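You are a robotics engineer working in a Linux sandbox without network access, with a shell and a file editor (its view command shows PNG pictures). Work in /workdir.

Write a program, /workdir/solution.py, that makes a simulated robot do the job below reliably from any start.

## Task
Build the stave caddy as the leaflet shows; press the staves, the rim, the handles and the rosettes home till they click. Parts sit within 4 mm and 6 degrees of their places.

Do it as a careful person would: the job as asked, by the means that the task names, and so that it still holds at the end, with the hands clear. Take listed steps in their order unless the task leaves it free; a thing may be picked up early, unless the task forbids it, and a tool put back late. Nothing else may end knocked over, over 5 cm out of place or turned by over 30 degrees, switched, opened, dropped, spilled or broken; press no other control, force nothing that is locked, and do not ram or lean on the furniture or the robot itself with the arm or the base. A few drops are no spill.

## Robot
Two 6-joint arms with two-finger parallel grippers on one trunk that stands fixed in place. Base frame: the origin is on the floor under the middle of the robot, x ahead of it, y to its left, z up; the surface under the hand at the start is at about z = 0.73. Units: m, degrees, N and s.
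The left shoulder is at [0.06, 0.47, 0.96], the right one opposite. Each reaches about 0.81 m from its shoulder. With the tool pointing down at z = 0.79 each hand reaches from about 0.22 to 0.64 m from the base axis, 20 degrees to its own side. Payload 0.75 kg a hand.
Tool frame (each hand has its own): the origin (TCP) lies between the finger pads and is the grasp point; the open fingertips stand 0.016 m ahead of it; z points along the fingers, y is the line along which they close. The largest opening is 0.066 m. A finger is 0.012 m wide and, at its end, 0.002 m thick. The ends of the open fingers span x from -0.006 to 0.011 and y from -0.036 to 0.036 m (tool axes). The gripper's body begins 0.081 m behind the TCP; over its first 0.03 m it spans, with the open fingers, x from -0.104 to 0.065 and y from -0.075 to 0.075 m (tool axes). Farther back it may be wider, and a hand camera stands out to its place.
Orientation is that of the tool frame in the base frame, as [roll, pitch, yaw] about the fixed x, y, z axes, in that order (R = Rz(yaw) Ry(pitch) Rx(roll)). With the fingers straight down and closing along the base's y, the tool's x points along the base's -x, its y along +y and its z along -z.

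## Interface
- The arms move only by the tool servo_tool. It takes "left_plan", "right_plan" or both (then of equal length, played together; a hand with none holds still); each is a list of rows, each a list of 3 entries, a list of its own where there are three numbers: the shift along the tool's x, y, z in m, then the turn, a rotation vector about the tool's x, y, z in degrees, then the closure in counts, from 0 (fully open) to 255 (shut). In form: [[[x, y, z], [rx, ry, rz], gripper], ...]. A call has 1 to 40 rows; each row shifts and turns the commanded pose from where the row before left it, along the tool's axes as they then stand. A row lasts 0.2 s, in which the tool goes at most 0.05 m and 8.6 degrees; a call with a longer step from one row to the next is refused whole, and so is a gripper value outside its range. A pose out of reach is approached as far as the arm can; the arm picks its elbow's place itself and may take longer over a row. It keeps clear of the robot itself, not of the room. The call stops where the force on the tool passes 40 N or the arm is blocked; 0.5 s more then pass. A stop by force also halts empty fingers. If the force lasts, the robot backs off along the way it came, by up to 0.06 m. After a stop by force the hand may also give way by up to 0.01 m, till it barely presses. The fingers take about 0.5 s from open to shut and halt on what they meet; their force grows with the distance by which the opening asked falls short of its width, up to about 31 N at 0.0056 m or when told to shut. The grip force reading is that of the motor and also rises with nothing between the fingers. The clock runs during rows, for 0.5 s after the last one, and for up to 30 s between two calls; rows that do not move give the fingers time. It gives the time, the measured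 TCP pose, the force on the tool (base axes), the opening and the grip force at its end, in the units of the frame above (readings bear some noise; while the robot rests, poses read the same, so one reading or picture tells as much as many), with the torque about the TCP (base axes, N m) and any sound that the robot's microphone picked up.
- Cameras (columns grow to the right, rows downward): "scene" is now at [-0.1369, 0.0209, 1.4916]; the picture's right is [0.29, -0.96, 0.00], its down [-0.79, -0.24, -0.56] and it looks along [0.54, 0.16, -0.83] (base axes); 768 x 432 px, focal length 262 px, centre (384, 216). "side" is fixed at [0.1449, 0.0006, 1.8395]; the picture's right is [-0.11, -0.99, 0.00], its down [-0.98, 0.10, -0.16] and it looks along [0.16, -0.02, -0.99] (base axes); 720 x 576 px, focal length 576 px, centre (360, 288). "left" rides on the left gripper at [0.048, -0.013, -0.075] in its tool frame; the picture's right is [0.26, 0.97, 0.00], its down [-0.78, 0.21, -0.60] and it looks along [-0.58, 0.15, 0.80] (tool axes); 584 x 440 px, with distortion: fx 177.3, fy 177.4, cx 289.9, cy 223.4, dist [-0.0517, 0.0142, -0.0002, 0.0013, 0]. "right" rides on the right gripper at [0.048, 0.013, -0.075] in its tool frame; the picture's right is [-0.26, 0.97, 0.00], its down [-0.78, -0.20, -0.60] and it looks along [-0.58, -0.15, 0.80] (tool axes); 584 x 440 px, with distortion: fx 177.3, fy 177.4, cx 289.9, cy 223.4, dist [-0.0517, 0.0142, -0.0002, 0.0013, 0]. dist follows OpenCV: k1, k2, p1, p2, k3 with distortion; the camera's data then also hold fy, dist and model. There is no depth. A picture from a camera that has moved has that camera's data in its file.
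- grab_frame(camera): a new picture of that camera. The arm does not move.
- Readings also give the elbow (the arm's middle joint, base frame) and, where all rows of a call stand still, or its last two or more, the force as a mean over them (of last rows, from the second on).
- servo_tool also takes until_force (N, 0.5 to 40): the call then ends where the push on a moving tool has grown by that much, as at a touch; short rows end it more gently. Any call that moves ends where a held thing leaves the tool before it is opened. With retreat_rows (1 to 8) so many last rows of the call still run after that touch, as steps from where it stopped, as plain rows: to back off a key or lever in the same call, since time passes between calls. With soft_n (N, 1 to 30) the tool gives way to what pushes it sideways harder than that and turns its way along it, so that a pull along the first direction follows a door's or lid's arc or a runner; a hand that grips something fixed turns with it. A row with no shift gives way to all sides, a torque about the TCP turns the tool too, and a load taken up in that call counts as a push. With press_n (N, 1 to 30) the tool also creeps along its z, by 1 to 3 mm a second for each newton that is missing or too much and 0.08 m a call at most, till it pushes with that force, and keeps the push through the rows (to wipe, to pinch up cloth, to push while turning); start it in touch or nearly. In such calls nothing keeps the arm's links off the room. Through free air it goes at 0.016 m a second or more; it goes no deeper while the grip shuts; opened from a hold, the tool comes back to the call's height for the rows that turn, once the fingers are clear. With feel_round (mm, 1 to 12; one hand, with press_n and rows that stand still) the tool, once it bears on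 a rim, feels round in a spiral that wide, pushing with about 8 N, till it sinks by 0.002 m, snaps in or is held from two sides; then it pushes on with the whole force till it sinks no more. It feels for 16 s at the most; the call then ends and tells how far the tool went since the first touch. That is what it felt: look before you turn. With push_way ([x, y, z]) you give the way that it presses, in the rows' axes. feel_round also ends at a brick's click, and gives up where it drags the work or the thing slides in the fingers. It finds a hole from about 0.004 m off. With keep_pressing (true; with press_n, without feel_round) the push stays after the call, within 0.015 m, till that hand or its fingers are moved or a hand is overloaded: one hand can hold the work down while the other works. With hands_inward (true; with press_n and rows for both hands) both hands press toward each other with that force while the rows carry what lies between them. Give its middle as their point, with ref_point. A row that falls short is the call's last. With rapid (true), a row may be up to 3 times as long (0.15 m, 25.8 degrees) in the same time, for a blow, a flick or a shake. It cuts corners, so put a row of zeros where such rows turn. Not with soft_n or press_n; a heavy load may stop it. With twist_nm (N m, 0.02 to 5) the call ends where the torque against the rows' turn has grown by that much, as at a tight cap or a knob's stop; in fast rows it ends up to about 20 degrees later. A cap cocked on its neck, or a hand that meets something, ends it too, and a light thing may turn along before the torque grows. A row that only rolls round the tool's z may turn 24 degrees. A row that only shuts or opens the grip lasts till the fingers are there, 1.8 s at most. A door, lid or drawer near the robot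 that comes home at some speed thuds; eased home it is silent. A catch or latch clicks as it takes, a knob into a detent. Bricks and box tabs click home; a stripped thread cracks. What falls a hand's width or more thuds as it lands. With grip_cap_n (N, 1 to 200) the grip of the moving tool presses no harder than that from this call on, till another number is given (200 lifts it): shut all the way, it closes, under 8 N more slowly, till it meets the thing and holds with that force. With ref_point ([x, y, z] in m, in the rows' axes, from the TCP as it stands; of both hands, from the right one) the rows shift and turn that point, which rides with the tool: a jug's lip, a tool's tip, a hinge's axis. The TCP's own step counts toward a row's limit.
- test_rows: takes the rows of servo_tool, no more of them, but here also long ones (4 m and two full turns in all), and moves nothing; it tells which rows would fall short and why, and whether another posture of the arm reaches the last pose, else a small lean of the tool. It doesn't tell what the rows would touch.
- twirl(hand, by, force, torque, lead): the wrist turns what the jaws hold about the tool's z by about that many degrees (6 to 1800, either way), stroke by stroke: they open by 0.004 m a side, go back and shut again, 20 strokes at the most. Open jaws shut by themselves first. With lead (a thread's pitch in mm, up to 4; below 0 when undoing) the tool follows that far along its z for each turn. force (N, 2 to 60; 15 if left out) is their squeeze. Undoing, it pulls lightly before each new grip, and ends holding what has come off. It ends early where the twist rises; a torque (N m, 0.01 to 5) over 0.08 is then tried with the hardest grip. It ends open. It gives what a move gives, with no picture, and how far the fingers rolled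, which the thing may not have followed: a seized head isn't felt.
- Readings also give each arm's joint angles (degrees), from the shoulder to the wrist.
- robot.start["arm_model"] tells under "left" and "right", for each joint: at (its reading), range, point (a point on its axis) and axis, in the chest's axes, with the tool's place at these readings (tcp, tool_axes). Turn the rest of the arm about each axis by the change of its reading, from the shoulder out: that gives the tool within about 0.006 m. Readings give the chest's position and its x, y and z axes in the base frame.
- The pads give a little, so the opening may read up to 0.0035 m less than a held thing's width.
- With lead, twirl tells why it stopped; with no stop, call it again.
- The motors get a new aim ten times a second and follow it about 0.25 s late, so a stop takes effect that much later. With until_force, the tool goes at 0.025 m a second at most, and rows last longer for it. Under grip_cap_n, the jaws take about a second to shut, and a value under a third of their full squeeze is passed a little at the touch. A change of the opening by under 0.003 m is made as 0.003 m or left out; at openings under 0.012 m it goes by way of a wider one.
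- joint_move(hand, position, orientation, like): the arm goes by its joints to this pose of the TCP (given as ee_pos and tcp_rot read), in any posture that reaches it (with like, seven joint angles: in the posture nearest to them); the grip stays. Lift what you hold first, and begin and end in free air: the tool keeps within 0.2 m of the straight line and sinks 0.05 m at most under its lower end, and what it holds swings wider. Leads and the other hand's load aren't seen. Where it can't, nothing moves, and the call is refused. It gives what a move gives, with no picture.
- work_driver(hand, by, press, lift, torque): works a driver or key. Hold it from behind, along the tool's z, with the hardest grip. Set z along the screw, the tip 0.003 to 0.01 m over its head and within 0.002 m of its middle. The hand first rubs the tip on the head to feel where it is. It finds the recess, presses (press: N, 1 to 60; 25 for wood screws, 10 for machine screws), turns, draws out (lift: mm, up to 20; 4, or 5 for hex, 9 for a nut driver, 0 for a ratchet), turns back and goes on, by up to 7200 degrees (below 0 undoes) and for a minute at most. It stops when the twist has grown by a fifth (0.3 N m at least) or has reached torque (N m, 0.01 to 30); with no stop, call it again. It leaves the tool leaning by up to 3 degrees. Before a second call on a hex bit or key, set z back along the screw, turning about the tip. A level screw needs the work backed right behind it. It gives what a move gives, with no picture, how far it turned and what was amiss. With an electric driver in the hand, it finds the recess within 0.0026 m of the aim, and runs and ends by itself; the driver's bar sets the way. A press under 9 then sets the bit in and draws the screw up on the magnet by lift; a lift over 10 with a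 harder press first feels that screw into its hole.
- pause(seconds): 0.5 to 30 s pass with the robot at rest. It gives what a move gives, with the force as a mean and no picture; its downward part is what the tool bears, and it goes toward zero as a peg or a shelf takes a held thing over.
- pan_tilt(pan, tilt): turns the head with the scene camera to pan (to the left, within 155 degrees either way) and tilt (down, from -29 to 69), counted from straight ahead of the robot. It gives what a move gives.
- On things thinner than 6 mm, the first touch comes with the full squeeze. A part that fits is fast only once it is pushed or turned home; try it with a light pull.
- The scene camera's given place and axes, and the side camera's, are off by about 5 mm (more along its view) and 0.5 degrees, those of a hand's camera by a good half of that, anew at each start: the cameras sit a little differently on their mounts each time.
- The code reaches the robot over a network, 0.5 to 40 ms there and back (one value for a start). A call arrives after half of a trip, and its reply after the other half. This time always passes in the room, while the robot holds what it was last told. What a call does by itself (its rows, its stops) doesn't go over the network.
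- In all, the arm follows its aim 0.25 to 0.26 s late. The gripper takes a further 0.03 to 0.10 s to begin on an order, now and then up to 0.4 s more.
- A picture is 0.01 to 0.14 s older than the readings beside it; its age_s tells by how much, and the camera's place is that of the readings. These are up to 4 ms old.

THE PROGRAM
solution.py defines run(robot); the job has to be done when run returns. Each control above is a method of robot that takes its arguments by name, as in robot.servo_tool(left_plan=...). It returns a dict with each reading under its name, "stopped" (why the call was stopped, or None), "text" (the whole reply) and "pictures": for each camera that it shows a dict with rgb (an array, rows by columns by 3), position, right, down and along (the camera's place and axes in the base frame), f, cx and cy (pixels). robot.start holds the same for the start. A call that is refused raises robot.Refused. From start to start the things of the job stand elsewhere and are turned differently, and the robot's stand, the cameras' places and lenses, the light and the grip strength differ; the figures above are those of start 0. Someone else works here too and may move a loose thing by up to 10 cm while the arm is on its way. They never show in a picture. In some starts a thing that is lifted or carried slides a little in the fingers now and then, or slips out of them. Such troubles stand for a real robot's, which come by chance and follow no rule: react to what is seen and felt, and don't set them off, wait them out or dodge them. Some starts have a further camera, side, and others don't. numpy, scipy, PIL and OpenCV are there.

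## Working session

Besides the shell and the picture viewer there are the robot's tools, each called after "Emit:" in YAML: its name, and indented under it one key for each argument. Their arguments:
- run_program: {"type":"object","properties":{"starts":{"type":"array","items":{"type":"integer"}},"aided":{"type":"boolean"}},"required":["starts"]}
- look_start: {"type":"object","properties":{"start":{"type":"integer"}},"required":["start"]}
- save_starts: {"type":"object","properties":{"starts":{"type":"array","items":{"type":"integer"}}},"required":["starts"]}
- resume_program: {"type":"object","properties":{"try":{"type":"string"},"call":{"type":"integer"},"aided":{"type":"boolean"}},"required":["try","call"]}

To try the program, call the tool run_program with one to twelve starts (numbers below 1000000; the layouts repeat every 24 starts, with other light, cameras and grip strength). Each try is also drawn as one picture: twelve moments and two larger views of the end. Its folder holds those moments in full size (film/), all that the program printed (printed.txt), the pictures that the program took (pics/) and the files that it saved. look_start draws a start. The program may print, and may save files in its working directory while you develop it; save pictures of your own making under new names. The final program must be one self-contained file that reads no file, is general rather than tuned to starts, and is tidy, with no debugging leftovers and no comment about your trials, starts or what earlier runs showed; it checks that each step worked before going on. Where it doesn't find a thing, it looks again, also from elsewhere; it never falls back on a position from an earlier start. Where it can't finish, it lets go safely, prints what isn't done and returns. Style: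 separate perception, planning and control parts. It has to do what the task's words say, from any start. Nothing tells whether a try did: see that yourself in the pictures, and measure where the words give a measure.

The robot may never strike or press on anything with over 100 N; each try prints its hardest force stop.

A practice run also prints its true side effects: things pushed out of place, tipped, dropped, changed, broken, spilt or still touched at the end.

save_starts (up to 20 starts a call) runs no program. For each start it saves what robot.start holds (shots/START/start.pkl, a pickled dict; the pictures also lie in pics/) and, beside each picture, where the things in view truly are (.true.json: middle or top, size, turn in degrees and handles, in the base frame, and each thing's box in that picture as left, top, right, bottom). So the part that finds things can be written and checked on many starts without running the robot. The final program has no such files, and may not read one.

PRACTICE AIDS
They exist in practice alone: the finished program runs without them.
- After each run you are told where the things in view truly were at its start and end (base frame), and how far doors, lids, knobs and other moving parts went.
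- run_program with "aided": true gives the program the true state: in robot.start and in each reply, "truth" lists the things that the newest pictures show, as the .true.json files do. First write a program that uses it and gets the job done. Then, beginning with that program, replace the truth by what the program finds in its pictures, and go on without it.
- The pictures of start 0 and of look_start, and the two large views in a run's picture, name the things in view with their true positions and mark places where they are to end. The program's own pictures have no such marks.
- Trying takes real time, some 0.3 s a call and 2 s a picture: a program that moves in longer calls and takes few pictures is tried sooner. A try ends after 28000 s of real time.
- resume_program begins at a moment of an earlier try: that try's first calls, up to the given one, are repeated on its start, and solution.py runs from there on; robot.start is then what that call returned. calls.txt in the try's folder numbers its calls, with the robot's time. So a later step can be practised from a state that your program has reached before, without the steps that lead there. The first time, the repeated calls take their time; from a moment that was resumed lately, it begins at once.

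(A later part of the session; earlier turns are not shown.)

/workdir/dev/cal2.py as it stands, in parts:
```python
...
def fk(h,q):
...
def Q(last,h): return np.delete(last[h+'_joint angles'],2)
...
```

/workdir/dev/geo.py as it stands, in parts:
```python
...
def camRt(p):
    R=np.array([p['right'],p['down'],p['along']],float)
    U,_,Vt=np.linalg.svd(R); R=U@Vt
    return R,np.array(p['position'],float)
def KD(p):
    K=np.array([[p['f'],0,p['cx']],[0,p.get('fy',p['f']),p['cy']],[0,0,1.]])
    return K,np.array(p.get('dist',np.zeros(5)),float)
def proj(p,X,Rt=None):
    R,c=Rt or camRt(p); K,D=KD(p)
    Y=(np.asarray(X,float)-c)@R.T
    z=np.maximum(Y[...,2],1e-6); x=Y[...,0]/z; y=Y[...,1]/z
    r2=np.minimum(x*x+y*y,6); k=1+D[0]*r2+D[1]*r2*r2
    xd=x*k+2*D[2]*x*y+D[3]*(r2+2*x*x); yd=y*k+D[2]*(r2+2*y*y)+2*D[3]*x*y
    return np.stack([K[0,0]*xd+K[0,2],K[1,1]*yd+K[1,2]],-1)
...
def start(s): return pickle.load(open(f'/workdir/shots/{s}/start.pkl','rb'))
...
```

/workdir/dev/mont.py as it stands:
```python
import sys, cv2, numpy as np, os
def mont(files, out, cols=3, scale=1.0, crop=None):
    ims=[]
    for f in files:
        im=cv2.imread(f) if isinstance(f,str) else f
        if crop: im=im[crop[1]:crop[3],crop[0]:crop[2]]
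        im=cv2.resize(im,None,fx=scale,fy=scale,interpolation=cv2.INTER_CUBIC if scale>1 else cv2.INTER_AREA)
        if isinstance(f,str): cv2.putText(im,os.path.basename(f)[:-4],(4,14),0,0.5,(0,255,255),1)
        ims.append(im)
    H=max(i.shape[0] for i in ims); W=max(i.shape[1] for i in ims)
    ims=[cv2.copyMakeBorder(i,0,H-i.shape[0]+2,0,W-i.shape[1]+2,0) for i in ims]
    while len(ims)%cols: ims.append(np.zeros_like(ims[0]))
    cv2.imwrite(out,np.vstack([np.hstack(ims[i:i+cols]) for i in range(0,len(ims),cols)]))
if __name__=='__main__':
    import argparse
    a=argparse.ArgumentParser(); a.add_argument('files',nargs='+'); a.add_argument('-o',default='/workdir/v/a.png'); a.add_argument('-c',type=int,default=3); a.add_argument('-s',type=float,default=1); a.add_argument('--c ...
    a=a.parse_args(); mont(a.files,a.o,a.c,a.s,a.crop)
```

Emit:
run_program:
  starts: [0,2]

```text
start 0: the program ran to its end; ended at 219 s after 190 calls; force stops 0; side effects: none; picture: runs/005_start0/film.png
truly, at the start (base frame, m): drilled caddy base middle [0.343, 0.019, 0.739], turned -5.0 degrees; lining pad middle [0.28, -0.36, 0.745], turned -90.0 degrees; plaited band middle [0.466, 0.233, 0.747], turned -86.0 degrees; plaited band middle [0.296, 0.382, 0.747], turned -86.0 degrees; plaited band middle [0.456, 0.393, 0.747], turned -86.0 degrees; plaited band middle [0.307, 0.223, 0.747], turned -86.0 degrees; wooden stave middle [0.475, -0.175, 0.786], turned -90.0 degrees; wooden stave middle [0.475, -0.225, 0.786], turned -90.0 degrees; wooden stave middle [0.475, -0.275, 0.786], turned -90.0 degrees; wooden stave middle [0.475, -0.325, 0.786], turned -90.0 degrees; wooden stave middle [0.475, -0.375, 0.786], turned -90.0 degrees; wooden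 stave middle [0.52, -0.175, 0.786], turned -90.0 degrees; wooden stave middle [0.52, -0.225, 0.786], turned -90.0 degrees; wooden stave middle [0.52, -0.275, 0.786], turned -90.0 degrees; wooden stave middle [0.52, -0.325, 0.786], turned -90.0 degrees; wooden stave middle [0.52, -0.375, 0.786], turned -90.0 degrees
truly, at the end (base frame, m): drilled caddy base middle [0.343, 0.019, 0.739], turned -5.0 degrees; lining pad middle [0.28, -0.36, 0.745], turned -90.0 degrees; plaited band middle [0.466, 0.233, 0.747], turned -86.0 degrees; plaited band middle [0.296, 0.382, 0.747], turned -86.0 degrees; plaited band middle [0.456, 0.393, 0.747], turned -86.0 degrees; plaited band middle [0.307, 0.223, 0.747], turned -86.0 degrees; wooden stave middle [0.475, -0.175, 0.786], turned -90.0 degrees; wooden stave middle [0.475, -0.225, 0.786], turned -90.0 degrees; wooden stave middle [0.475, -0.275, 0.786], turned -90.0 degrees; wooden stave middle [0.475, -0.325, 0.786], turned -90.0 degrees; wooden stave middle [0.475, -0.375, 0.786], turned -90.0 degrees; wooden stave middle [0.52, -0.175, 0.786], turned -90.0 degrees; wooden stave middle [0.52, -0.225, 0.786], turned -90.0 degrees; wooden stave middle [0.52, -0.275, 0.786], turned -90.0 degrees; wooden stave middle [0.52, -0.325, 0.786], turned -90.0 degrees; wooden stave middle [0.52, -0.375, 0.786], turned -90.0 degrees

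start 2: the program ran to its end; ended at 215 s after 190 calls; force stops 0; side effects: none; picture: runs/005_start2/film.png
truly, at the start (base frame, m): drilled caddy base middle [0.368, 0.042, 0.739], turned -63.0 degrees; lining pad middle [0.304, -0.406, 0.745], turned -87.0 degrees; plaited band middle [0.449, 0.229, 0.747], turned -91.0 degrees; plaited band middle [0.291, 0.391, 0.747], turned -91.0 degrees; plaited band middle [0.451, 0.389, 0.747], turned -91.0 degrees; plaited band middle [0.289, 0.231, 0.747], turned -91.0 degrees; wooden stave middle [0.469, -0.171, 0.786], turned -93.0 degrees; wooden stave middle [0.466, -0.221, 0.786], turned -93.0 degrees; wooden stave middle [0.464, -0.271, 0.786], turned -93.0 degrees; wooden stave middle [0.461, -0.321, 0.786], turned -93.0 degrees; wooden stave middle [0.458, -0.371, 0.786], turned -93.0 degrees; wooden stave middle [0.514, -0.173, 0.786], turned -93.0 degrees; wooden stave middle [0.511, -0.223, 0.786], turned -93.0 degrees; wooden stave middle [0.509, -0.273, 0.786], turned -93.0 degrees; wooden stave middle [0.506, -0.323, 0.786], turned -93.0 degrees; wooden stave middle [0.503, -0.373, 0.786], turned -93.0 degrees
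truly, at the end (base frame, m): drilled caddy base middle [0.368, 0.042, 0.739], turned -63.0 degrees; lining pad middle [0.304, -0.406, 0.745], turned -87.0 degrees; plaited band middle [0.449, 0.229, 0.747], turned -91.0 degrees; plaited band middle [0.291, 0.391, 0.747], turned -91.0 degrees; plaited band middle [0.451, 0.389, 0.747], turned -91.0 degrees; plaited band middle [0.289, 0.231, 0.747], turned -91.0 degrees; wooden stave middle [0.469, -0.171, 0.786], turned -93.0 degrees; wooden stave middle [0.466, -0.221, 0.786], turned -93.0 degrees; wooden stave middle [0.464, -0.271, 0.786], turned -93.0 degrees; wooden stave middle [0.461, -0.321, 0.786], turned -93.0 degrees; wooden stave middle [0.458, -0.371, 0.786], turned -93.0 degrees; wooden stave middle [0.514, -0.173, 0.786], turned -93.0 degrees; wooden stave middle [0.511, -0.223, 0.786], turned -93.0 degrees; wooden stave middle [0.509, -0.273, 0.786], turned -93.0 degrees; wooden stave middle [0.506, -0.323, 0.786], turned -93.0 degrees; wooden stave middle [0.503, -0.373, 0.786], turned -93.0 degrees
```

```bash
cd /workdir/dev && cat > an2.py <<'E'
from geo import *
from cal2 import fk,Q
import sys
np.set_printoptions(suppress=True,linewidth=220,precision=2)
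def jac(h,q):
    T,Rt,ax,_=fk(h,q)
    return np.array([np.r_[np.cross(a,T-o),a] for o,a in ax]).T
def ik(h,p,R,q):
    q=np.array(q,float)
    for i in range(8):
        T,Rt,_,_=fk(h,q)
        q+=np.degrees(np.linalg.solve(jac(h,q),np.r_[p-T,Rot.from_matrix(R@Rt.T).as_rotvec()]))
    return q
if __name__=='__main__':
  log,pics=pickle.load(open(f'/workdir/runs/{sys.argv[1]}/log.pkl','rb'))
  for i,(tag,h,(p,R),r) in enumerate(log):
    if h!='right' or tag in('','grip'): continue
    if tag=='step' and i%2: continue
    if tag=='rand2' and i%3: continue
    if tag=='rand' and i%2: continue
    q=Q(r,h); pm=np.array(r[h+'_ee_pos']); Rm=Rot.from_euler('xyz',r[h+'_tcp_rot'],degrees=True).as_matrix()
    qc=ik(h,p,R,q); qm=ik(h,pm,Rm,q)
    tau=jac(h,q).T@np.r_[r[h+'_wrist_force'],r[h+'_torque']]
    print(tag,r['time_s'],(pm-p)*1000,'dq',qm-qc,'tau',tau)
E
python3 an2.py 005_start0
```

```text
big 5.0 [ 1.4 -6.2 -1.6] dq [-0.23 -0.14  0.26 -1.02  1.    0.55] tau [0.07 0.15 0.76 0.04 0.5  0.03]
pause 6.0 [ 2.  -4.9 -1.4] dq [-0.2   0.05 -0.09 -1.04  1.06  0.59] tau [-0.41 -0.52  0.54 -0.    0.55  0.08]
pause 7.6 [ 2.1 -4.7 -1.3] dq [-0.21  0.04 -0.06 -0.98  0.94  0.44] tau [-0.43 -0.02  0.91 -0.09  0.64  0.02]
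pause 10.1 [ 2.4 -4.4 -1.3] dq [-0.22  0.11 -0.19 -0.97  1.    0.43] tau [ 0.1  -0.15  0.7   0.04  0.55  0.01]
pause 14.6 [ 2.5 -4.  -1. ] dq [-0.2   0.11 -0.23 -0.98  0.93  0.45] tau [-0.42 -0.22  0.42 -0.08  0.35  0.03]
pause 23.1 [ 2.7 -3.5 -1. ] dq [-0.19  0.16 -0.28 -1.    0.84  0.48] tau [-0.2   0.05  0.32 -0.01  0.21  0.03]
pause 39.7 [ 2.8 -3.  -1.4] dq [-0.18  0.28 -0.41 -0.94  0.84  0.35] tau [-0.18  0.22  0.22 -0.02  0.1   0.01]
step 40.4 [ 3.  -2.6  0.3] dq [-0.17  0.17 -0.55 -0.94  0.99  0.36] tau [0.34 0.08 0.22 0.11 0.18 0.01]
step 41.9 [ 4.1 -1.1  2.9] dq [-0.18  0.07 -0.76 -0.96  0.8   0.37] tau [-0.03 -0.47 -0.41  0.01 -0.13  0.02]
step 43.4 [ 3.7 -1.5  1.6] dq [-0.17  0.12 -0.6  -0.98  0.7   0.4 ] tau [ 0.28 -0.32  0.15  0.14  0.2   0.05]
step 44.8 [ 3.8 -1.4  1.9] dq [-0.19  0.16 -0.77 -0.9   0.92  0.24] tau [-0.1  -0.48 -0.18 -0.    0.04  0.02]
step 46.3 [ 3.8 -1.2  0.5] dq [-0.17  0.3  -0.74 -0.91  0.74  0.26] tau [-0.17 -0.63 -0.31  0.   -0.06  0.03]
step 47.8 [ 3.1 -2.3 -3.4] dq [-0.14  0.58 -0.52 -1.08  0.66  0.42] tau [-0.02 -0.13  0.37  0.03  0.27  0.01]
step 49.3 [ 2.7 -2.8 -6.7] dq [-0.13  0.83 -0.33 -1.08  0.42  0.42] tau [ 0.09  0.26 -0.05  0.03 -0.15  0.  ]
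step 50.7 [  1.9  -3.9 -10.3] dq [-0.13  1.11 -0.22 -1.06  0.53  0.41] tau [-0.04  0.09  0.42 -0.01  0.23 -0.  ]
step 52.2 [  1.   -5.2 -13.5] dq [-0.13  1.26  0.06 -1.05  0.5   0.4 ] tau [ 0.4   0.61  0.73  0.09  0.3  -0.  ]
step 53.7 [  0.7  -5.3 -16.2] dq [-0.11  1.52  0.1  -1.06  0.39  0.42] tau [ 0.28  0.48  0.15  0.1  -0.06  0.01]
step 55.1 [  0.3  -5.9 -18.2] dq [-0.11  1.64  0.26 -1.05  0.32  0.41] tau [-0.14  1.04  0.55 -0.03  0.04 -0.01]
step 56.6 [  0.2  -6.  -17.9] dq [-0.11  1.57  0.32 -1.04  0.33  0.4 ] tau [ 0.38  1.09  0.47  0.06 -0.01 -0.02]
step 58.1 [  0.3  -5.8 -15.4] dq [-0.1   1.41  0.08 -1.03  0.72  0.39] tau [-0.46  0.89  0.22 -0.12 -0.11 -0.  ]
step 59.6 [  1.   -4.3 -11.3] dq [-0.07  1.15 -0.17 -1.06  0.74  0.44] tau [ 0.26  0.25 -0.01  0.06 -0.06 -0.04]
step 61.0 [ 1.8 -3.4 -7.6] dq [-0.09  0.89 -0.37 -1.06  0.8   0.43] tau [-0.11  0.43 -0.01 -0.01 -0.08  0.03]
step 62.5 [ 2.4 -2.2 -4.2] dq [-0.07  0.63 -0.47 -1.1   0.66  0.48] tau [-0.28 -0.03 -0.26 -0.07 -0.13  0.01]
step 64.0 [ 3.15 -1.07 -3.9 ] dq [-0.06  0.8  -0.81 -1.11  0.73  0.5 ] tau [ 0.1  -0.29 -0.73  0.07 -0.37  0.04]
step 65.5 [  2.26  -2.81 -10.4 ] dq [-0.11  1.27 -0.44 -1.03  0.48  0.31] tau [-0.09 -0.18 -1.07 -0.01 -0.63  0.01]
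step 67.0 [  2.67  -2.75 -12.1 ] dq [-0.08  1.46 -0.42 -1.31  0.27  0.47] tau [-0.89  0.32 -1.   -0.21 -0.72  0.  ]
step 68.5 [  2.68  -2.89 -12.5 ] dq [-0.11  1.53 -0.45 -1.23  0.34  0.3 ] tau [ 0.14 -0.04 -1.11 -0.01 -0.71 -0.05]
step 70.0 [  1.78  -3.99 -11.9 ] dq [-0.08  1.18  0.05 -1.33  0.08  0.5 ] tau [-0.31  0.55 -0.3  -0.09 -0.34 -0.02]
step 71.5 [  0.37  -6.05 -11.1 ] dq [-0.08  0.67  0.78 -1.33 -0.13  0.5 ] tau [-0.16  0.84  1.28 -0.07  0.59 -0.03]
step 72.9 [ 1.06 -4.51 -4.9 ] dq [-0.04  0.17  0.53 -1.34  0.02  0.53] tau [ 0.45  0.27  0.91  0.07  0.5  -0.04]
step 74.4 [ 1.35 -4.27 -3.6 ] dq [-0.05  0.03  0.56 -1.32 -0.07  0.5 ] tau [ 0.06  0.26  1.39 -0.03  0.83 -0.05]
step 75.9 [ 1.24 -4.23 -2.6 ] dq [-0.04 -0.06  0.51 -1.32  0.07  0.5 ] tau [-0.    0.41  1.14  0.01  0.62 -0.02]
step 77.4 [ 1.23 -4.29 -2.9 ] dq [-0.04 -0.05  0.55 -1.31  0.02  0.49] tau [-0.39  1.01  1.63 -0.11  0.82 -0.02]
step 78.8 [ 1.63 -3.55 -2.7 ] dq [-0.03  0.08  0.27 -1.3   0.17  0.48] tau [-0.1   0.48  1.31  0.    0.74  0.01]
step 80.3 [ 0.92 -4.41 -2.4 ] dq [-0.02 -0.15  0.62 -1.3   0.05  0.49] tau [-0.32  0.36  1.1  -0.09  0.63 -0.01]
step 81.8 [ 2.32 -2.51 -2.3 ] dq [-0.03  0.28 -0.17 -1.28  0.41  0.46] tau [-0.    0.01  0.43 -0.05  0.32 -0.05]
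step 83.3 [ 3.13 -1.15 -4.8 ] dq [-0.02  0.82 -0.64 -1.29  0.44  0.48] tau [ 0.27 -0.22 -1.01  0.03 -0.62 -0.03]
step 84.7 [  2.04  -2.39 -10.9 ] dq [ 0.01  1.34 -0.51 -1.31  0.48  0.52] tau [ 0.17  0.3  -0.86  0.01 -0.64 -0.02]
step 86.2 [  2.34  -2.13 -12.3 ] dq [-0.01  1.58 -0.65 -1.31  0.49  0.52] tau [ 0.33 -0.08 -1.16  0.03 -0.74 -0.03]
step 87.7 [  3.33  -3.25 -12.7 ] dq [-0.18  1.54 -0.5  -1.21  0.37  0.29] tau [ 0.07 -0.15 -1.12  0.02 -0.68 -0.01]
step 89.2 [  4.29  -4.46 -13.  ] dq [-0.34  1.48 -0.33 -1.16  0.26  0.21] tau [-0.28  0.54 -0.58 -0.07 -0.48 -0.03]
step 90.6 [  5.05  -5.28 -12.9 ] dq [-0.47  1.43 -0.24 -1.07  0.24  0.03] tau [ 0.02 -0.23 -1.18 -0.   -0.74  0.02]
step 92.1 [  4.31  -4.58 -12.5 ] dq [-0.35  1.37 -0.2  -1.14  0.17  0.18] tau [-0.7   0.44 -0.19 -0.18 -0.25 -0.03]
step 93.6 [  2.71  -3.69 -12.4 ] dq [-0.14  1.34 -0.17 -1.27  0.17  0.48] tau [ 0.23  0.33 -0.41  0.03 -0.38 -0.01]
step 95.0 [ -0.25  -1.68 -12.2 ] dq [ 0.23  1.33 -0.2  -1.29  0.21  0.73] tau [-0.16  0.76  0.15  0.01 -0.09  0.05]
step 96.5 [ -0.41  -1.57 -12.  ] dq [ 0.27  1.32 -0.21 -1.39  0.23  0.93] tau [ 0.07  0.39 -0.68  0.06 -0.54  0.05]
step 98.0 [ -0.67  -1.16 -11.8 ] dq [ 0.33  1.29 -0.17 -1.44  0.12  1.02] tau [ 0.01 -0.13 -1.1   0.02 -0.69  0.04]
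step 99.5 [ -1.23  -1.15 -11.9 ] dq [ 0.37  1.28 -0.17 -1.41  0.21  0.94] tau [ 0.39  0.17 -0.56  0.1  -0.41  0.02]
step 101.0 [ -0.79  -1.14 -11.5 ] dq [ 0.33  1.25 -0.16 -1.4   0.13  0.9 ] tau [-0.21  0.57 -0.46 -0.02 -0.46  0.04]
step 102.4 [ -0.65  -1.43 -11.3 ] dq [ 0.29  1.2  -0.11 -1.39  0.12  0.86] tau [ 0.11  0.31 -0.3   0.03 -0.26  0.04]
step 103.9 [ -1.61  -0.92 -11.2 ] dq [ 0.42  1.16 -0.07 -1.48  0.11  1.04] tau [-0.35 -0.03 -0.41 -0.04 -0.27  0.06]
step 105.4 [  0.09  -1.92 -11.  ] dq [ 0.21  1.18 -0.14 -1.41  0.16  0.88] tau [ 0.16  0.49 -0.4   0.02 -0.4  -0.02]
step 106.8 [  2.85  -3.73 -10.8 ] dq [-0.16  1.13 -0.07 -1.27  0.04  0.35] tau [-0.3   0.09 -0.58 -0.1  -0.39 -0.05]
step 108.3 [  3.91  -5.14 -10.8 ] dq [-0.34  1.08 -0.01 -1.21  0.13  0.23] tau [-0.32  0.65  0.07 -0.06 -0.15  0.  ]
step 109.8 [  3.37  -4.75 -10.6 ] dq [-0.26  1.06 -0.02 -1.24  0.17  0.33] tau [-0.3   0.54  0.19 -0.07 -0.04 -0.03]
rand 111.7 [ 3.49 -3.23 -1.25] dq [-0.21  0.04  0.13 -1.37  0.03  0.52] tau [-0.03  0.15  0.49 -0.02  0.3  -0.01]
rand 114.3 [  2.52  -2.51 -12.39] dq [-0.17  1.62 -0.76 -0.67  0.73 -0.18] tau [ 0.83  0.17 -1.05  0.14 -0.73 -0.03]
rand 117.0 [-2.5  -1.69 -3.67] dq [ 0.28 -0.1   0.83 -0.78 -0.34  0.57] tau [0.14 0.21 1.23 0.11 0.79 0.05]
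rand 119.7 [ 0.12 -4.92 -3.26] dq [ 0.08 -0.25  1.02 -1.35 -0.28  0.43] tau [-0.03 -0.15  0.86 -0.03  0.63 -0.05]
rand 122.4 [ 2.92 -1.48  0.9 ] dq [-0.18  0.04 -0.31 -0.71  0.44 -0.22] tau [-0.48 -0.86 -0.78 -0.09 -0.24  0.02]
rand 124.8 [ 1.96 -0.93  1.66] dq [ 0.02 -0.19  0.02 -1.07 -0.12  0.18] tau [-0.32 -0.39 -0.36 -0.09 -0.09 -0.02]
rand 127.5 [ 1.82 -3.66 -2.87] dq [-0.11 -0.04  0.6  -0.92 -0.31  0.36] tau [0.07 0.13 1.33 0.04 0.94 0.04]
rand 130.2 [  0.82  -0.66 -13.13] dq [ 0.08  1.61 -0.43 -0.73  0.13  0.56] tau [ 0.09  0.44 -0.75  0.05 -0.66  0.05]
rand 132.7 [  4.14  -4.59 -10.93] dq [-0.29  1.31 -0.49 -1.5   0.71  0.72] tau [-0.67  0.26 -0.72 -0.14 -0.51 -0.  ]
rand 135.3 [1.33 0.71 1.59] dq [ 0.12  0.08 -0.42 -0.76  0.26  0.47] tau [ 0.45 -0.54 -0.54  0.14 -0.23  0.06]
rand 137.8 [-0.29 -4.28 -4.79] dq [ 0.01 -0.14  1.1  -0.88 -0.43  0.11] tau [-0.42  0.45  1.49 -0.12  0.93 -0.05]
rand 140.5 [-0.7  -2.88 -4.07] dq [ 0.2  -0.04  0.69 -1.29 -0.22  0.55] tau [0.41 0.12 1.07 0.06 0.72 0.  ]
rand 142.9 [  2.14  -6.41 -13.2 ] dq [-0.26  1.03  0.45 -1.24  0.    0.77] tau [-0.27  0.34  0.92 -0.08  0.51 -0.03]
rand2 145.7 [ 2.1   1.67 -3.53] dq [ 0.2   0.89 -0.53 -0.32 -0.07  0.23] tau [ 0.12 -0.02 -0.74  0.11 -0.4   0.04]
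rand2 150.1 [-2.17 -4.65 -7.96] dq [-0.05  0.01  1.51 -0.62 -0.75 -0.18] tau [-0.3   0.46  0.28 -0.13 -0.04 -0.02]
rand2 154.9 [-3.16 -0.9   1.53] dq [ 0.09 -0.68  0.58 -0.22  0.06  0.21] tau [ 0.15  0.51  1.41 -0.02  0.73  0.03]
rand2 160.1 [ 0.12 -3.43  0.44] dq [-0.2  -0.32  0.4  -0.5  -0.11 -0.17] tau [-0.58  0.46  1.5  -0.16  0.84 -0.04]
rand2 164.7 [ 1.69 -2.54 -0.16] dq [-0.41 -0.03  0.19 -0.63 -0.37 -0.06] tau [-0.35  0.21  0.6  -0.08  0.27 -0.03]
rand2 169.9 [ 4.87 -2.64 -0.1 ] dq [-0.98  0.53 -0.5   0.38 -0.21 -1.25] tau [-0.37 -0.16 -1.11 -0.2  -0.45 -0.03]
rand2 174.5 [ 2.8   0.55 -0.65] dq [-0.03  0.59 -0.41 -0.38 -0.17 -0.12] tau [ 0.35 -0.09 -0.76  0.15 -0.45  0.04]
rand2 179.3 [ 1.35 -3.02  1.26] dq [-0.36 -0.09 -0.13 -0.11  0.3  -0.38] tau [-0.08  0.18  0.9   0.06  0.48 -0.02]
rand2 184.5 [-1.1  -5.87 -6.71] dq [-0.35  0.38  0.68 -0.75  0.11  0.14] tau [ 0.05  0.42  0.13 -0.05 -0.02 -0.07]
```

```bash
cd /workdir/dev && cat > an3.py <<'E'
from an2 import *
import matplotlib
E
python3 an3.py 2>&1 | tail -1; cat > an3.py <<'E'
from an2 import *
for run in ('005_start0','005_start2'):
  log,pics=pickle.load(open(f'/workdir/runs/{run}/log.pkl','rb'))
  for T in ('step','rand','rand2'):
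    O=[];M=[];prev=None
    for i,(tag,h,(p,R),r) in enumerate(log):
        if h!='right': continue
        q=Q(r,h); pm=np.array(r[h+'_ee_pos']); Rm=Rot.from_euler('xyz',r[h+'_tcp_rot'],degrees=True).as_matrix()
        qc=ik(h,p,R,q); qm=ik(h,pm,Rm,q)
        if tag==T: O.append(qc-qm); M.append(qm-prev)
        prev=qm
    O=np.array(O);M=np.array(M); th=0.08 if T=='step' else 0.5
    print(run,T)
    for j in range(6):
        a=O[M[:,j]>th,j]; b=O[M[:,j]<-th,j]
        if len(a) and len(b): print('  j',j,'w %.2f centre %.2f  sd %.2f %.2f n %d %d'%((a.mean()-b.mean())/2,(a.mean()+b.mean())/2,a.std(),b.std(),len(a),len(b)))
  E=[]
  for tag,h,r,last in pics:
    p=r['pictures'][h]; Rr=Rot.from_euler('xyz',last[h+'_tcp_rot'],degrees=True).as_matrix(); R0,c0=camRt(p)
    if run=='005_start0': print(h,last[h+'_width'],last[h+'_finger_force'],Rr.T@(c0-last[h+'_ee_pos'])*1000, last['chest position'])
from mont import mont
mont([r['pictures'][h]['rgb'][130:400,60:540,::-1] for tag,h,r,last in [pics[i] for i in (0,2,4,5,7,12)]],'/workdir/v/a.png',2,1.9)
E
python3 an3.py
```

```text
ModuleNotFoundError: No module named 'matplotlib'
005_start0 step
  j 0 w 0.32 centre -0.01  sd 0.03 0.05 n 9 10
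  j 1 w 0.74 centre -0.76  sd 0.09 0.12 n 15 13
  j 2 w 0.39 centre 0.05  sd 0.25 0.33 n 23 21
  j 3 w 0.09 centre 1.30  sd 0.06 0.06 n 8 12
  j 4 w 0.12 centre -0.39  sd 0.25 0.24 n 29 31
  j 5 w 0.25 centre -0.55  sd 0.09 0.28 n 14 14
005_start0 rand
  j 0 w 0.14 centre -0.00  sd 0.12 0.11 n 10 11
  j 1 w 0.67 centre -0.66  sd 0.17 0.20 n 11 8
  j 2 w 0.45 centre -0.14  sd 0.23 0.36 n 13 10
  j 3 w 0.13 centre 1.10  sd 0.22 0.23 n 10 15
  j 4 w 0.20 centre -0.08  sd 0.25 0.26 n 11 13
  j 5 w 0.29 centre -0.39  sd 0.25 0.21 n 11 11
005_start0 rand2
  j 0 w 0.24 centre 0.11  sd 0.32 0.13 n 14 11
  j 1 w 0.38 centre 0.02  sd 0.23 0.32 n 9 16
  j 2 w 0.50 centre -0.23  sd 0.25 0.47 n 15 8
  j 3 w 0.09 centre 0.21  sd 0.40 0.45 n 15 10
  j 4 w 0.06 centre 0.18  sd 0.31 0.28 n 12 13
  j 5 w 0.24 centre 0.12  sd 0.58 0.41 n 13 12
right 0.066 0.0 [ 48.34  12.97 -74.3 ] [0.0002, -0.0, 0.9602]
right 0.049 0.0 [ 48.32  13.01 -74.39] [0.0002, -0.0, 0.9602]
right 0.033 0.0 [ 48.48  12.73 -74.47] [0.0002, -0.0, 0.9602]
right 0.016 0.0 [ 48.32  13.32 -73.99] [0.0002, -0.0, 0.9602]
right 0.006 0.1 [ 48.25  13.07 -73.99] [0.0002, -0.0, 0.9602]
right 0.0 24.3 [ 48.24  13.03 -74.37] [0.0002, -0.0, 0.9602]
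right 0.0656 0.1 [ 48.65  13.04 -74.44] [0.0002, -0.0, 0.9602]
left 0.066 0.0 [ 48.13 -13.87 -73.98] [0.0002, -0.0, 0.9602]
left 0.049 0.0 [ 47.94 -13.31 -74.1 ] [0.0002, -0.0, 0.9602]
left 0.033 0.1 [ 48.02 -13.34 -74.19] [0.0002, -0.0, 0.9602]
left 0.016 0.1 [ 48.14 -13.59 -74.17] [0.0002, -0.0, 0.9602]
left 0.006 0.0 [ 48.08 -13.47 -74.12] [0.0002, -0.0, 0.9602]
left 0.0 24.2 [ 48.08 -13.69 -73.96] [0.0002, -0.0, 0.9602]
left 0.0659 0.0 [ 48.03 -13.56 -74.19] [0.0002, -0.0, 0.9602]
005_start2 step
  j 0 w 0.39 centre -0.08  sd 0.04 0.03 n 10 12
  j 1 w 0.65 centre -0.64  sd 0.41 0.18 n 17 11
  j 2 w 0.38 centre -0.14  sd 0.30 0.38 n 22 21
  j 3 w 0.07 centre 1.37  sd 0.07 0.12 n 11 10
  j 4 w 0.13 centre -0.10  sd 0.11 0.14 n 25 29
  j 5 w 0.29 centre -0.82  sd 0.26 0.13 n 14 17
005_start2 rand
  j 0 w 0.18 centre -0.02  sd 0.07 0.08 n 11 11
  j 1 w 0.75 centre -0.68  sd 0.11 0.13 n 11 8
  j 2 w 0.52 centre -0.09  sd 0.21 0.19 n 13 10
  j 3 w 0.10 centre 1.10  sd 0.25 0.25 n 10 15
  j 4 w 0.13 centre -0.22  sd 0.20 0.22 n 11 13
  j 5 w 0.19 centre -0.52  sd 0.27 0.25 n 13 11
005_start2 rand2
  j 0 w 0.32 centre 0.08  sd 0.13 0.13 n 14 11
  j 1 w 0.39 centre -0.03  sd 0.15 0.35 n 9 16
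  j 2 w 0.53 centre -0.12  sd 0.20 0.31 n 15 8
  j 3 w -0.05 centre 0.18  sd 0.27 0.25 n 15 10
  j 4 w 0.14 centre 0.02  sd 0.24 0.16 n 12 13
  j 5 w 0.17 centre 0.07  sd 0.26 0.38 n 13 12
```

View /workdir/v/a.png

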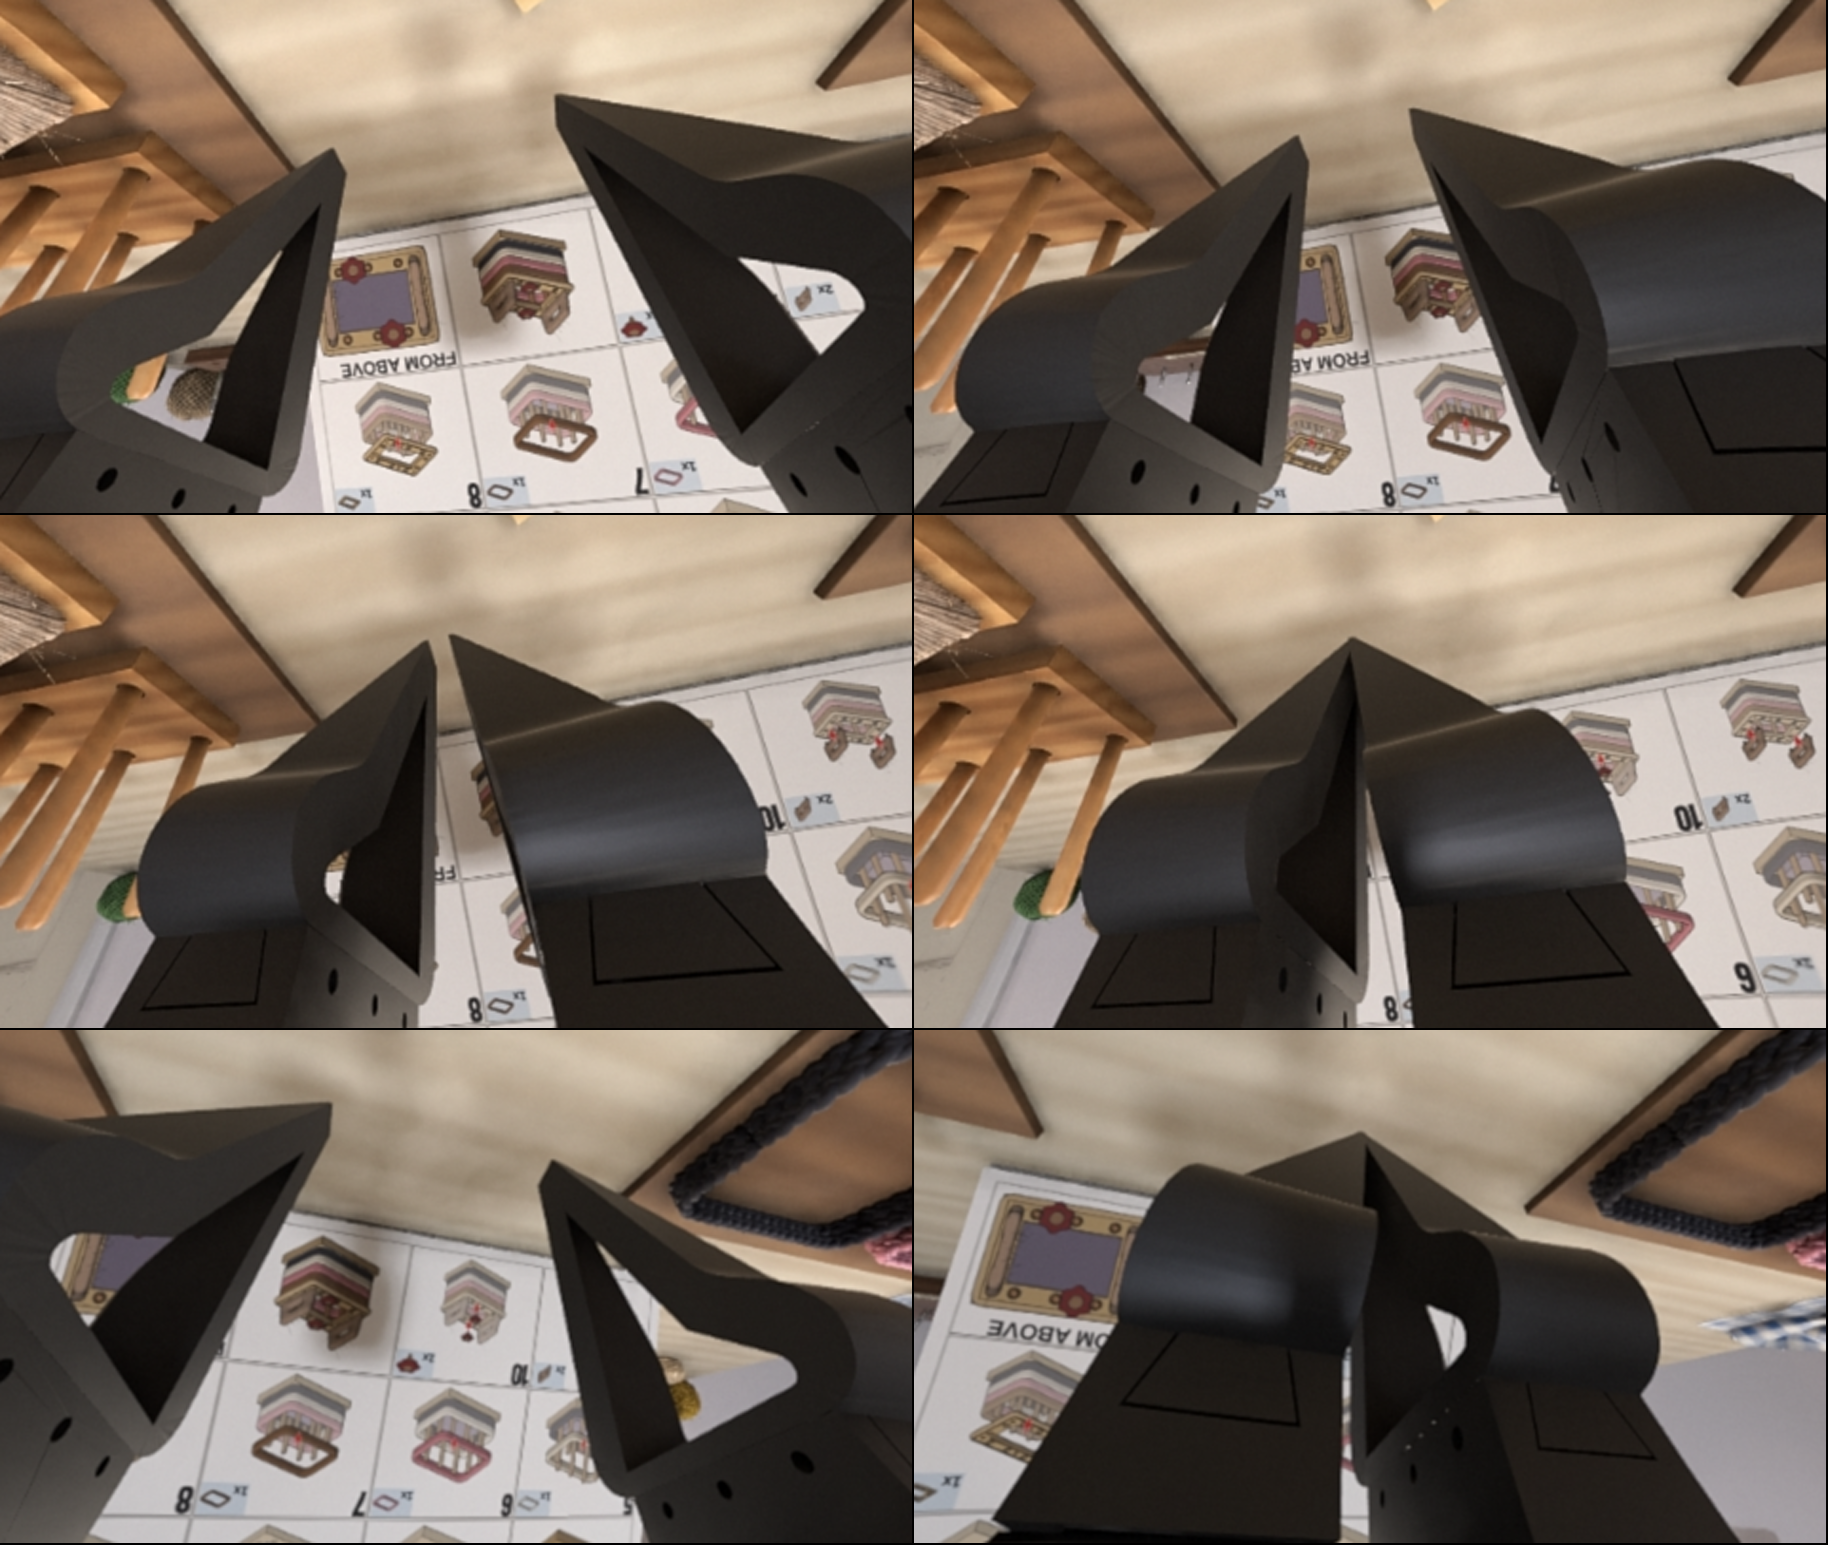

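```bash
cd /workdir/dev && cat > fing.py <<'E'
from geo import *
from scipy.ndimage import map_coordinates
import os
np.set_printoptions(suppress=True,linewidth=220,precision=2)
def nominal(p,r,h):
    Rr=Rot.from_euler('xyz',r[h+'_tcp_rot'],degrees=True).as_matrix(); R0,c0=camRt(p)
    return R0@Rr, Rr.T@(c0-r[h+'_ee_pos'])
views=[];N={'left':[],'right':[]}
for s in sorted(os.listdir('/workdir/shots'),key=int):
    d=start(s)
    for h in N:
        p=d['pictures'][h]; N[h].append(nominal(p,d,h)); views.append((f'{s}{h}',h,p,d[h+'_width']))
NOM={h:(Rot.from_matrix([a for a,b in N[h]]).mean().as_matrix(),np.mean([b for a,b in N[h]],0)) for h in N}
if __name__=='__main__':
  for h in N: print(h,np.round(NOM[h][0],5).tolist(),NOM[h][1]*1000,np.std([b for a,b in N[h]],0)*1000, np.degrees(np.std([Rot.from_matrix(a@NOM[h][0].T).as_rotvec() for a,b in N[h]],0)))
  print([ (v[2]['f'],v[2]['cx'],v[2]['cy'],v[2]['dist']) for v in views[:12:2]])
  log,pics=pickle.load(open('/workdir/runs/005_start2/log.pkl','rb'))
  p=pics[0][2]['pictures']['right']; K,D=KD(p); R,c=NOM['right']
  def ray(u,v):
    n=cv2.undistortPoints(np.array([[[60+u/1.9,130+v/1.9]]]),K,D)[0,0]; return R.T@[n[0],n[1],1]
  def tri(a,b):
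    d1=ray(*a); d2=ray(*b)*[1,-1,1]; c2=c*[1,-1,1]
    t=np.linalg.lstsq(np.c_[d1,-d2],c2-c,rcond=None)[0]; return (c+t[0]*d1)*1000,(c2+t[1]*d2)*1000
  for a,b in (((333,149),(557,95)),((346,173),(556,126)),((295,480),(728,450))):
    print(tri(a,b),[(c+ray(*q)*(y-c[1])/ray(*q)[1])*1000 for q,y in ((a,-0.033),(b,0.033))])
E
python3 fing.py
```

```text
left [[0.25608, 0.96666, -5e-05], [-0.77567, 0.20545, -0.59676], [-0.57686, 0.15286, 0.80242]] [ 48.3  -12.89 -74.17] [0.64 0.58 0.16] [0.05 0.06 0.06]
right [[-0.25592, 0.9667, -2e-05], [-0.77575, -0.20538, -0.59668], [-0.57681, -0.15268, 0.80248]] [ 48.21  12.75 -74.3 ] [0.26 0.18 0.21] [0.06 0.05 0.06]
[(177.3, 289.9, 223.4, array([-0.05,  0.01, -0.  ,  0.  ,  0.  ])), (177.3, 289.9, 223.4, array([-0.05,  0.01, -0.  ,  0.  ,  0.  ])), (177.3, 289.9, 223.4, array([-0.05,  0.01, -0.  ,  0.  ,  0.  ])), (177.3, 289.9, 223.4, array([-0.05,  0.01, -0.  ,  0.  ,  0.  ])), (177.3, 289.9, 223.4, array([-0.05,  0.01, -0.  ,  0.  ,  0.  ])), (177.3, 289.9, 223.4, array([-0.05,  0.01, -0.  ,  0.  ,  0.  ]))]
(array([ -3.15, -39.02,  27.22]), array([ -2.9 , -39.03,  27.34])) [array([  2.83, -33.  ,  15.41]), array([ 8.82, 33.  ,  4.03])]
(array([-12.22, -37.3 ,  24.2 ]), array([-12.24, -37.3 ,  24.19])) [array([ -7.03, -33.  ,  15.72]), array([-1.64, 33.  ,  6.92])]
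(array([-44.62, -47.35, -55.26]), array([-44.66, -47.35, -55.42])) [array([-22.46, -33.  , -59.81]), array([ -6.14,  33.  , -63.25])]
```

```bash
cd /workdir/dev && cat > fing2.py <<'E'
from fing import *
from scipy.sparse import lil_matrix
for run in ('005_start0','005_start2'):
    log,pics=pickle.load(open(f'/workdir/runs/{run}/log.pkl','rb'))
    for tag,h,r,last in pics:
        if last[h+'_width']>0.03: views.append((run[9:]+h,h,r['pictures'][h],last[h+'_width']))
keys=sorted({v[0] for v in views})
def pr(p,h,e,X):
    R,c=NOM[h]; return proj(p,X,(Rot.from_rotvec(np.radians(e[:3])).as_matrix()@R,c+e[3:]/1000))
log,pics=pickle.load(open('/workdir/runs/005_start2/log.pkl','rb'))
p0=pics[0][2]['pictures']['right']
# hand-picked points in two openings
obs={'A':[(333,149),(557,95),(384,137),(497,109)],'B':[(346,173),(556,126),(394,161),None],'C':[(300,455),(715,428),None,None],'D':[(170,246),(760,129),None,None]}
def f(v):
    e=np.r_[0,0,0,v[:3]]; P=v[3:].reshape(4,3); out=[v[:3]/3]
    for k,X in zip('ABCD',P):
        for o,(sg,w) in zip(obs[k],((-1,33),(1,33),(-1,16.5),(1,16.5))):
            if o: out.append(pr(p0,'right',e,(X+[0,w,0])*[1,sg,1]/1000)-(np.array(o)/1.9+[60,130]))
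    out.append((P[:2,1])*3); out.append([(P[2,1]-1)*.3])
    return np.concatenate(out)
s=least_squares(f,np.r_[0,0,0,6,0,13,-5,0,13,-14,2,-60,13,12,-30.]); print(s.x)
P=s.x[3:].reshape(4,3); L=np.array([[P[0],P[3]],[P[0],P[1]],[P[1],P[2]]])
TS=[np.linspace(.12,1,12),np.linspace(.25,.75,4),np.linspace(.08,1,14)]
def pts(L,w,sg):
    X=np.concatenate([l[0]+t[:,None]*(l[1]-l[0]) for l,t in zip(L,TS)]); T=np.concatenate([np.tile((l[1]-l[0])/np.linalg.norm(l[1]-l[0]),(len(t),1)) for l,t in zip(L,TS)])
    return (X/1000+[0,w/2,0])*[1,sg,1],T*[1,sg,1]
idx=np.concatenate([[i]*len(t) for i,t in enumerate(TS)]); SG=np.array([1,-1,-1])[idx]
def geom(v,L,e):
    U=[];Nn=[]
    for sg in(-1,1):
        X,T=pts(L,v[3],sg); u=pr(v[2],v[1],e,X); t=pr(v[2],v[1],e,X+T*1e-4)-u; t/=np.linalg.norm(t,axis=1)[:,None]
        U.append(u); Nn.append(np.c_[t[:,1],-t[:,0]]*(SG*sg)[:,None])
    return np.concatenate(U),np.concatenate(Nn)
G=[v[2]['rgb'].astype(np.float32).max(2) for v in views]
def samp(g,u): return map_coordinates(g,[u[...,1],u[...,0]],order=1,mode='nearest')
def edges(g,u,n,rad):
    t=np.arange(-rad-2,rad+2.01,0.25); pf=samp(g,u[:,None]+n[:,None]*t[:,None])
    sc=(pf[:,16:]-pf[:,:-16])/(pf[:,:-16]+25)+ 0.02*(pf[:,10:-6]-pf[:,6:-10]); k=sc.argmax(1); out=np.full(len(u),np.nan)
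    for i,kk in enumerate(k):
        a=pf[i,kk:kk+17]; lo,hi=a[:2].mean(),a[-2:].mean()
        if hi<lo+50 or lo>110: continue
        out[i]=t[kk]+0.25*(np.clip((hi-a)/(hi-lo),0,1).sum()-0.5)
    return out
E={k:np.zeros(6) for k in keys}
for k in keys:
    vs=[i for i,v in enumerate(views) if v[0]==k][:1]; best=-1e9; v=views[vs[0]]; g=np.minimum(cv2.GaussianBlur(G[vs[0]],(0,0),1),130)
    for dz in(-4,0,4):
        u,n=geom(v,L,np.r_[0,0,0,-0.577*dz,0,0.8*dz])
        for a in range(-16,17,2):
            for b in range(-16,17,2):
                sc=(samp(g,u+[a,b]+3*n)-samp(g,u+[a,b]-3*n)).sum()
                if sc>best: best=sc; tgt=u+[a,b]
    E[k][3:]=least_squares(lambda t:(geom(v,L,np.r_[0,0,0,t])[0]-tgt).ravel(),np.zeros(3)).x
for it,rad in enumerate((5,3,2,1.5,1.5)):
    M=[]
    for v,g in zip(views,G):
        u,n=geom(v,L,E[v[0]]); d=edges(g,u,n,rad); ok=np.isfinite(d)
        if v[3]<0.06:
            near=(np.arange(2*len(idx))>=len(idx))==(v[1]=='right')
            ok&=~(near&(np.tile(idx,2)>0)&(v[3]<0.04))
        M.append((u+n*np.nan_to_num(d)[:,None],ok))
    L0=L.copy(); tang=(L0[:,1]-L0[:,0]); tang/=np.linalg.norm(tang,axis=1)[:,None]
    def res(x):
        L=x[:18].reshape(3,2,3); Ee=x[18:].reshape(-1,6); out=[]
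        for v,(m,ok) in zip(views,M):
            u,n=geom(v,L,Ee[keys.index(v[0])]); out.append(((m-u)*n).sum(1)*ok/0.2)
        return np.concatenate(out+[(Ee/[.3,.3,.3,3,3,3]).ravel(),(((L-L0)*tang[:,None]).sum(2)*10).ravel()])
    n1=2*len(idx); S=lil_matrix((len(views)*n1+6*len(keys)+6,18+6*len(keys)),dtype=int); S[:len(views)*n1,:18]=1; S[-6:,:18]=1
    for i,v in enumerate(views): j=18+6*keys.index(v[0]); S[i*n1:(i+1)*n1,j:j+6]=1
    for j in range(6*len(keys)): S[len(views)*n1+j,18+j]=1
    x=np.r_[L.ravel(),np.concatenate([E[k] for k in keys])]
    from scipy.optimize._numdiff import approx_derivative,group_columns
    grp=group_columns(S)
    for _ in range(3):
        r=res(x); J=approx_derivative(res,x,method='2-point',abs_step=1e-4,sparsity=(S,grp)).toarray(); w=np.ones(len(r)); nn=len(views)*n1; w[:nn]=1/np.sqrt(1+(r[:nn]/(rad))**2)
        x=x-np.linalg.solve((J*w[:,None]**2).T@J,(J*w[:,None]**2).T@r)
    L=x[:18].reshape(3,2,3); E={k:e for k,e in zip(keys,x[18:].reshape(-1,6))}; r=res(x)[:nn]
    print(it,'med',np.median(abs(r[r!=0]))*0.2,'n',(r!=0).mean(),L.ravel())
A=np.array(list(E.values())); print(A.mean(0),A.std(0))
for k in ('0left','0right','14left','14right','2left','2right'): print(k,E[k])
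pickle.dump((L,E),open('fing.pkl','wb'))
ims=[]
for v in views[2:8]:
    im=cv2.resize(v[2]['rgb'][...,::-1],None,fx=3,fy=3,interpolation=cv2.INTER_CUBIC); u,n=geom(v,L,E[v[0]])
    for a,b in zip(u,n): cv2.line(im,tuple(((a+.5)*3).astype(int)),tuple(((a+.5+b*2)*3).astype(int)),(0,255,0))
    ims.append(im[450:1130,400:1500])
from mont import mont
mont(ims[:4],'/workdir/v/a.png',2,0.75)
E
time python3 fing2.py
```

```text
[  0.    -1.85   0.     4.8    0.07  11.74  -4.77  -0.06  12.25 -30.63   7.28 -54.71  15.51  16.39 -33.21]
0 med 0.08685308595588825 n 0.89 [  8.29   3.22  13.71  17.41  22.   -30.72   5.08   0.31  16.97  -4.53   0.14  16.77  -3.84   0.57  11.96 -28.16   7.39 -55.62]
1 med 0.07969081451710296 n 0.8891666666666667 [  8.48   3.29  13.78  17.43  22.37 -30.56   5.08   0.19  17.16  -4.53   0.08  16.62  -3.77   0.57  11.93 -28.08   7.32 -55.65]
2 med 0.07695521604184002 n 0.865 [  8.48   3.36  13.81  17.45  22.38 -30.56   5.08   0.12  17.12  -4.51   0.05  16.3   -3.68   0.54  11.89 -27.91   7.23 -55.71]
3 med 0.07798924626762223 n 0.8616666666666667 [  8.46   3.39  13.82  17.44  22.38 -30.56   5.08   0.09  17.12  -4.5    0.07  16.21  -3.66   0.52  11.89 -27.85   7.2  -55.74]
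4 med 0.07865237888516315 n 0.8616666666666667 [  8.46   3.4   13.82  17.44  22.37 -30.56   5.08   0.08  17.12  -4.5    0.08  16.2   -3.67   0.53  11.89 -27.84   7.2  -55.74]
[ 0.02 -0.07 -0.04 -0.    0.13  0.  ] [0.17 0.2  0.21 2.38 1.74 2.58]
0left [ 0.19  0.76 -0.73  0.61  2.36  0.13]
0right [ 0.26 -0.04  0.06  0.49 -0.13 -5.57]
14left [ 0.   -0.09 -0.17 -1.84 -1.84  1.6 ]
14right [ 0.17 -0.05 -0.27 -0.36 -0.41  1.03]
2left [-0.08 -0.44  0.24 -2.4  -0.92 -0.01]
2right [ 0.21 -0.1  -0.01  3.8  -1.39  3.63]
real	0m13.752s
user	0m15.382s
sys	0m0.304s
```

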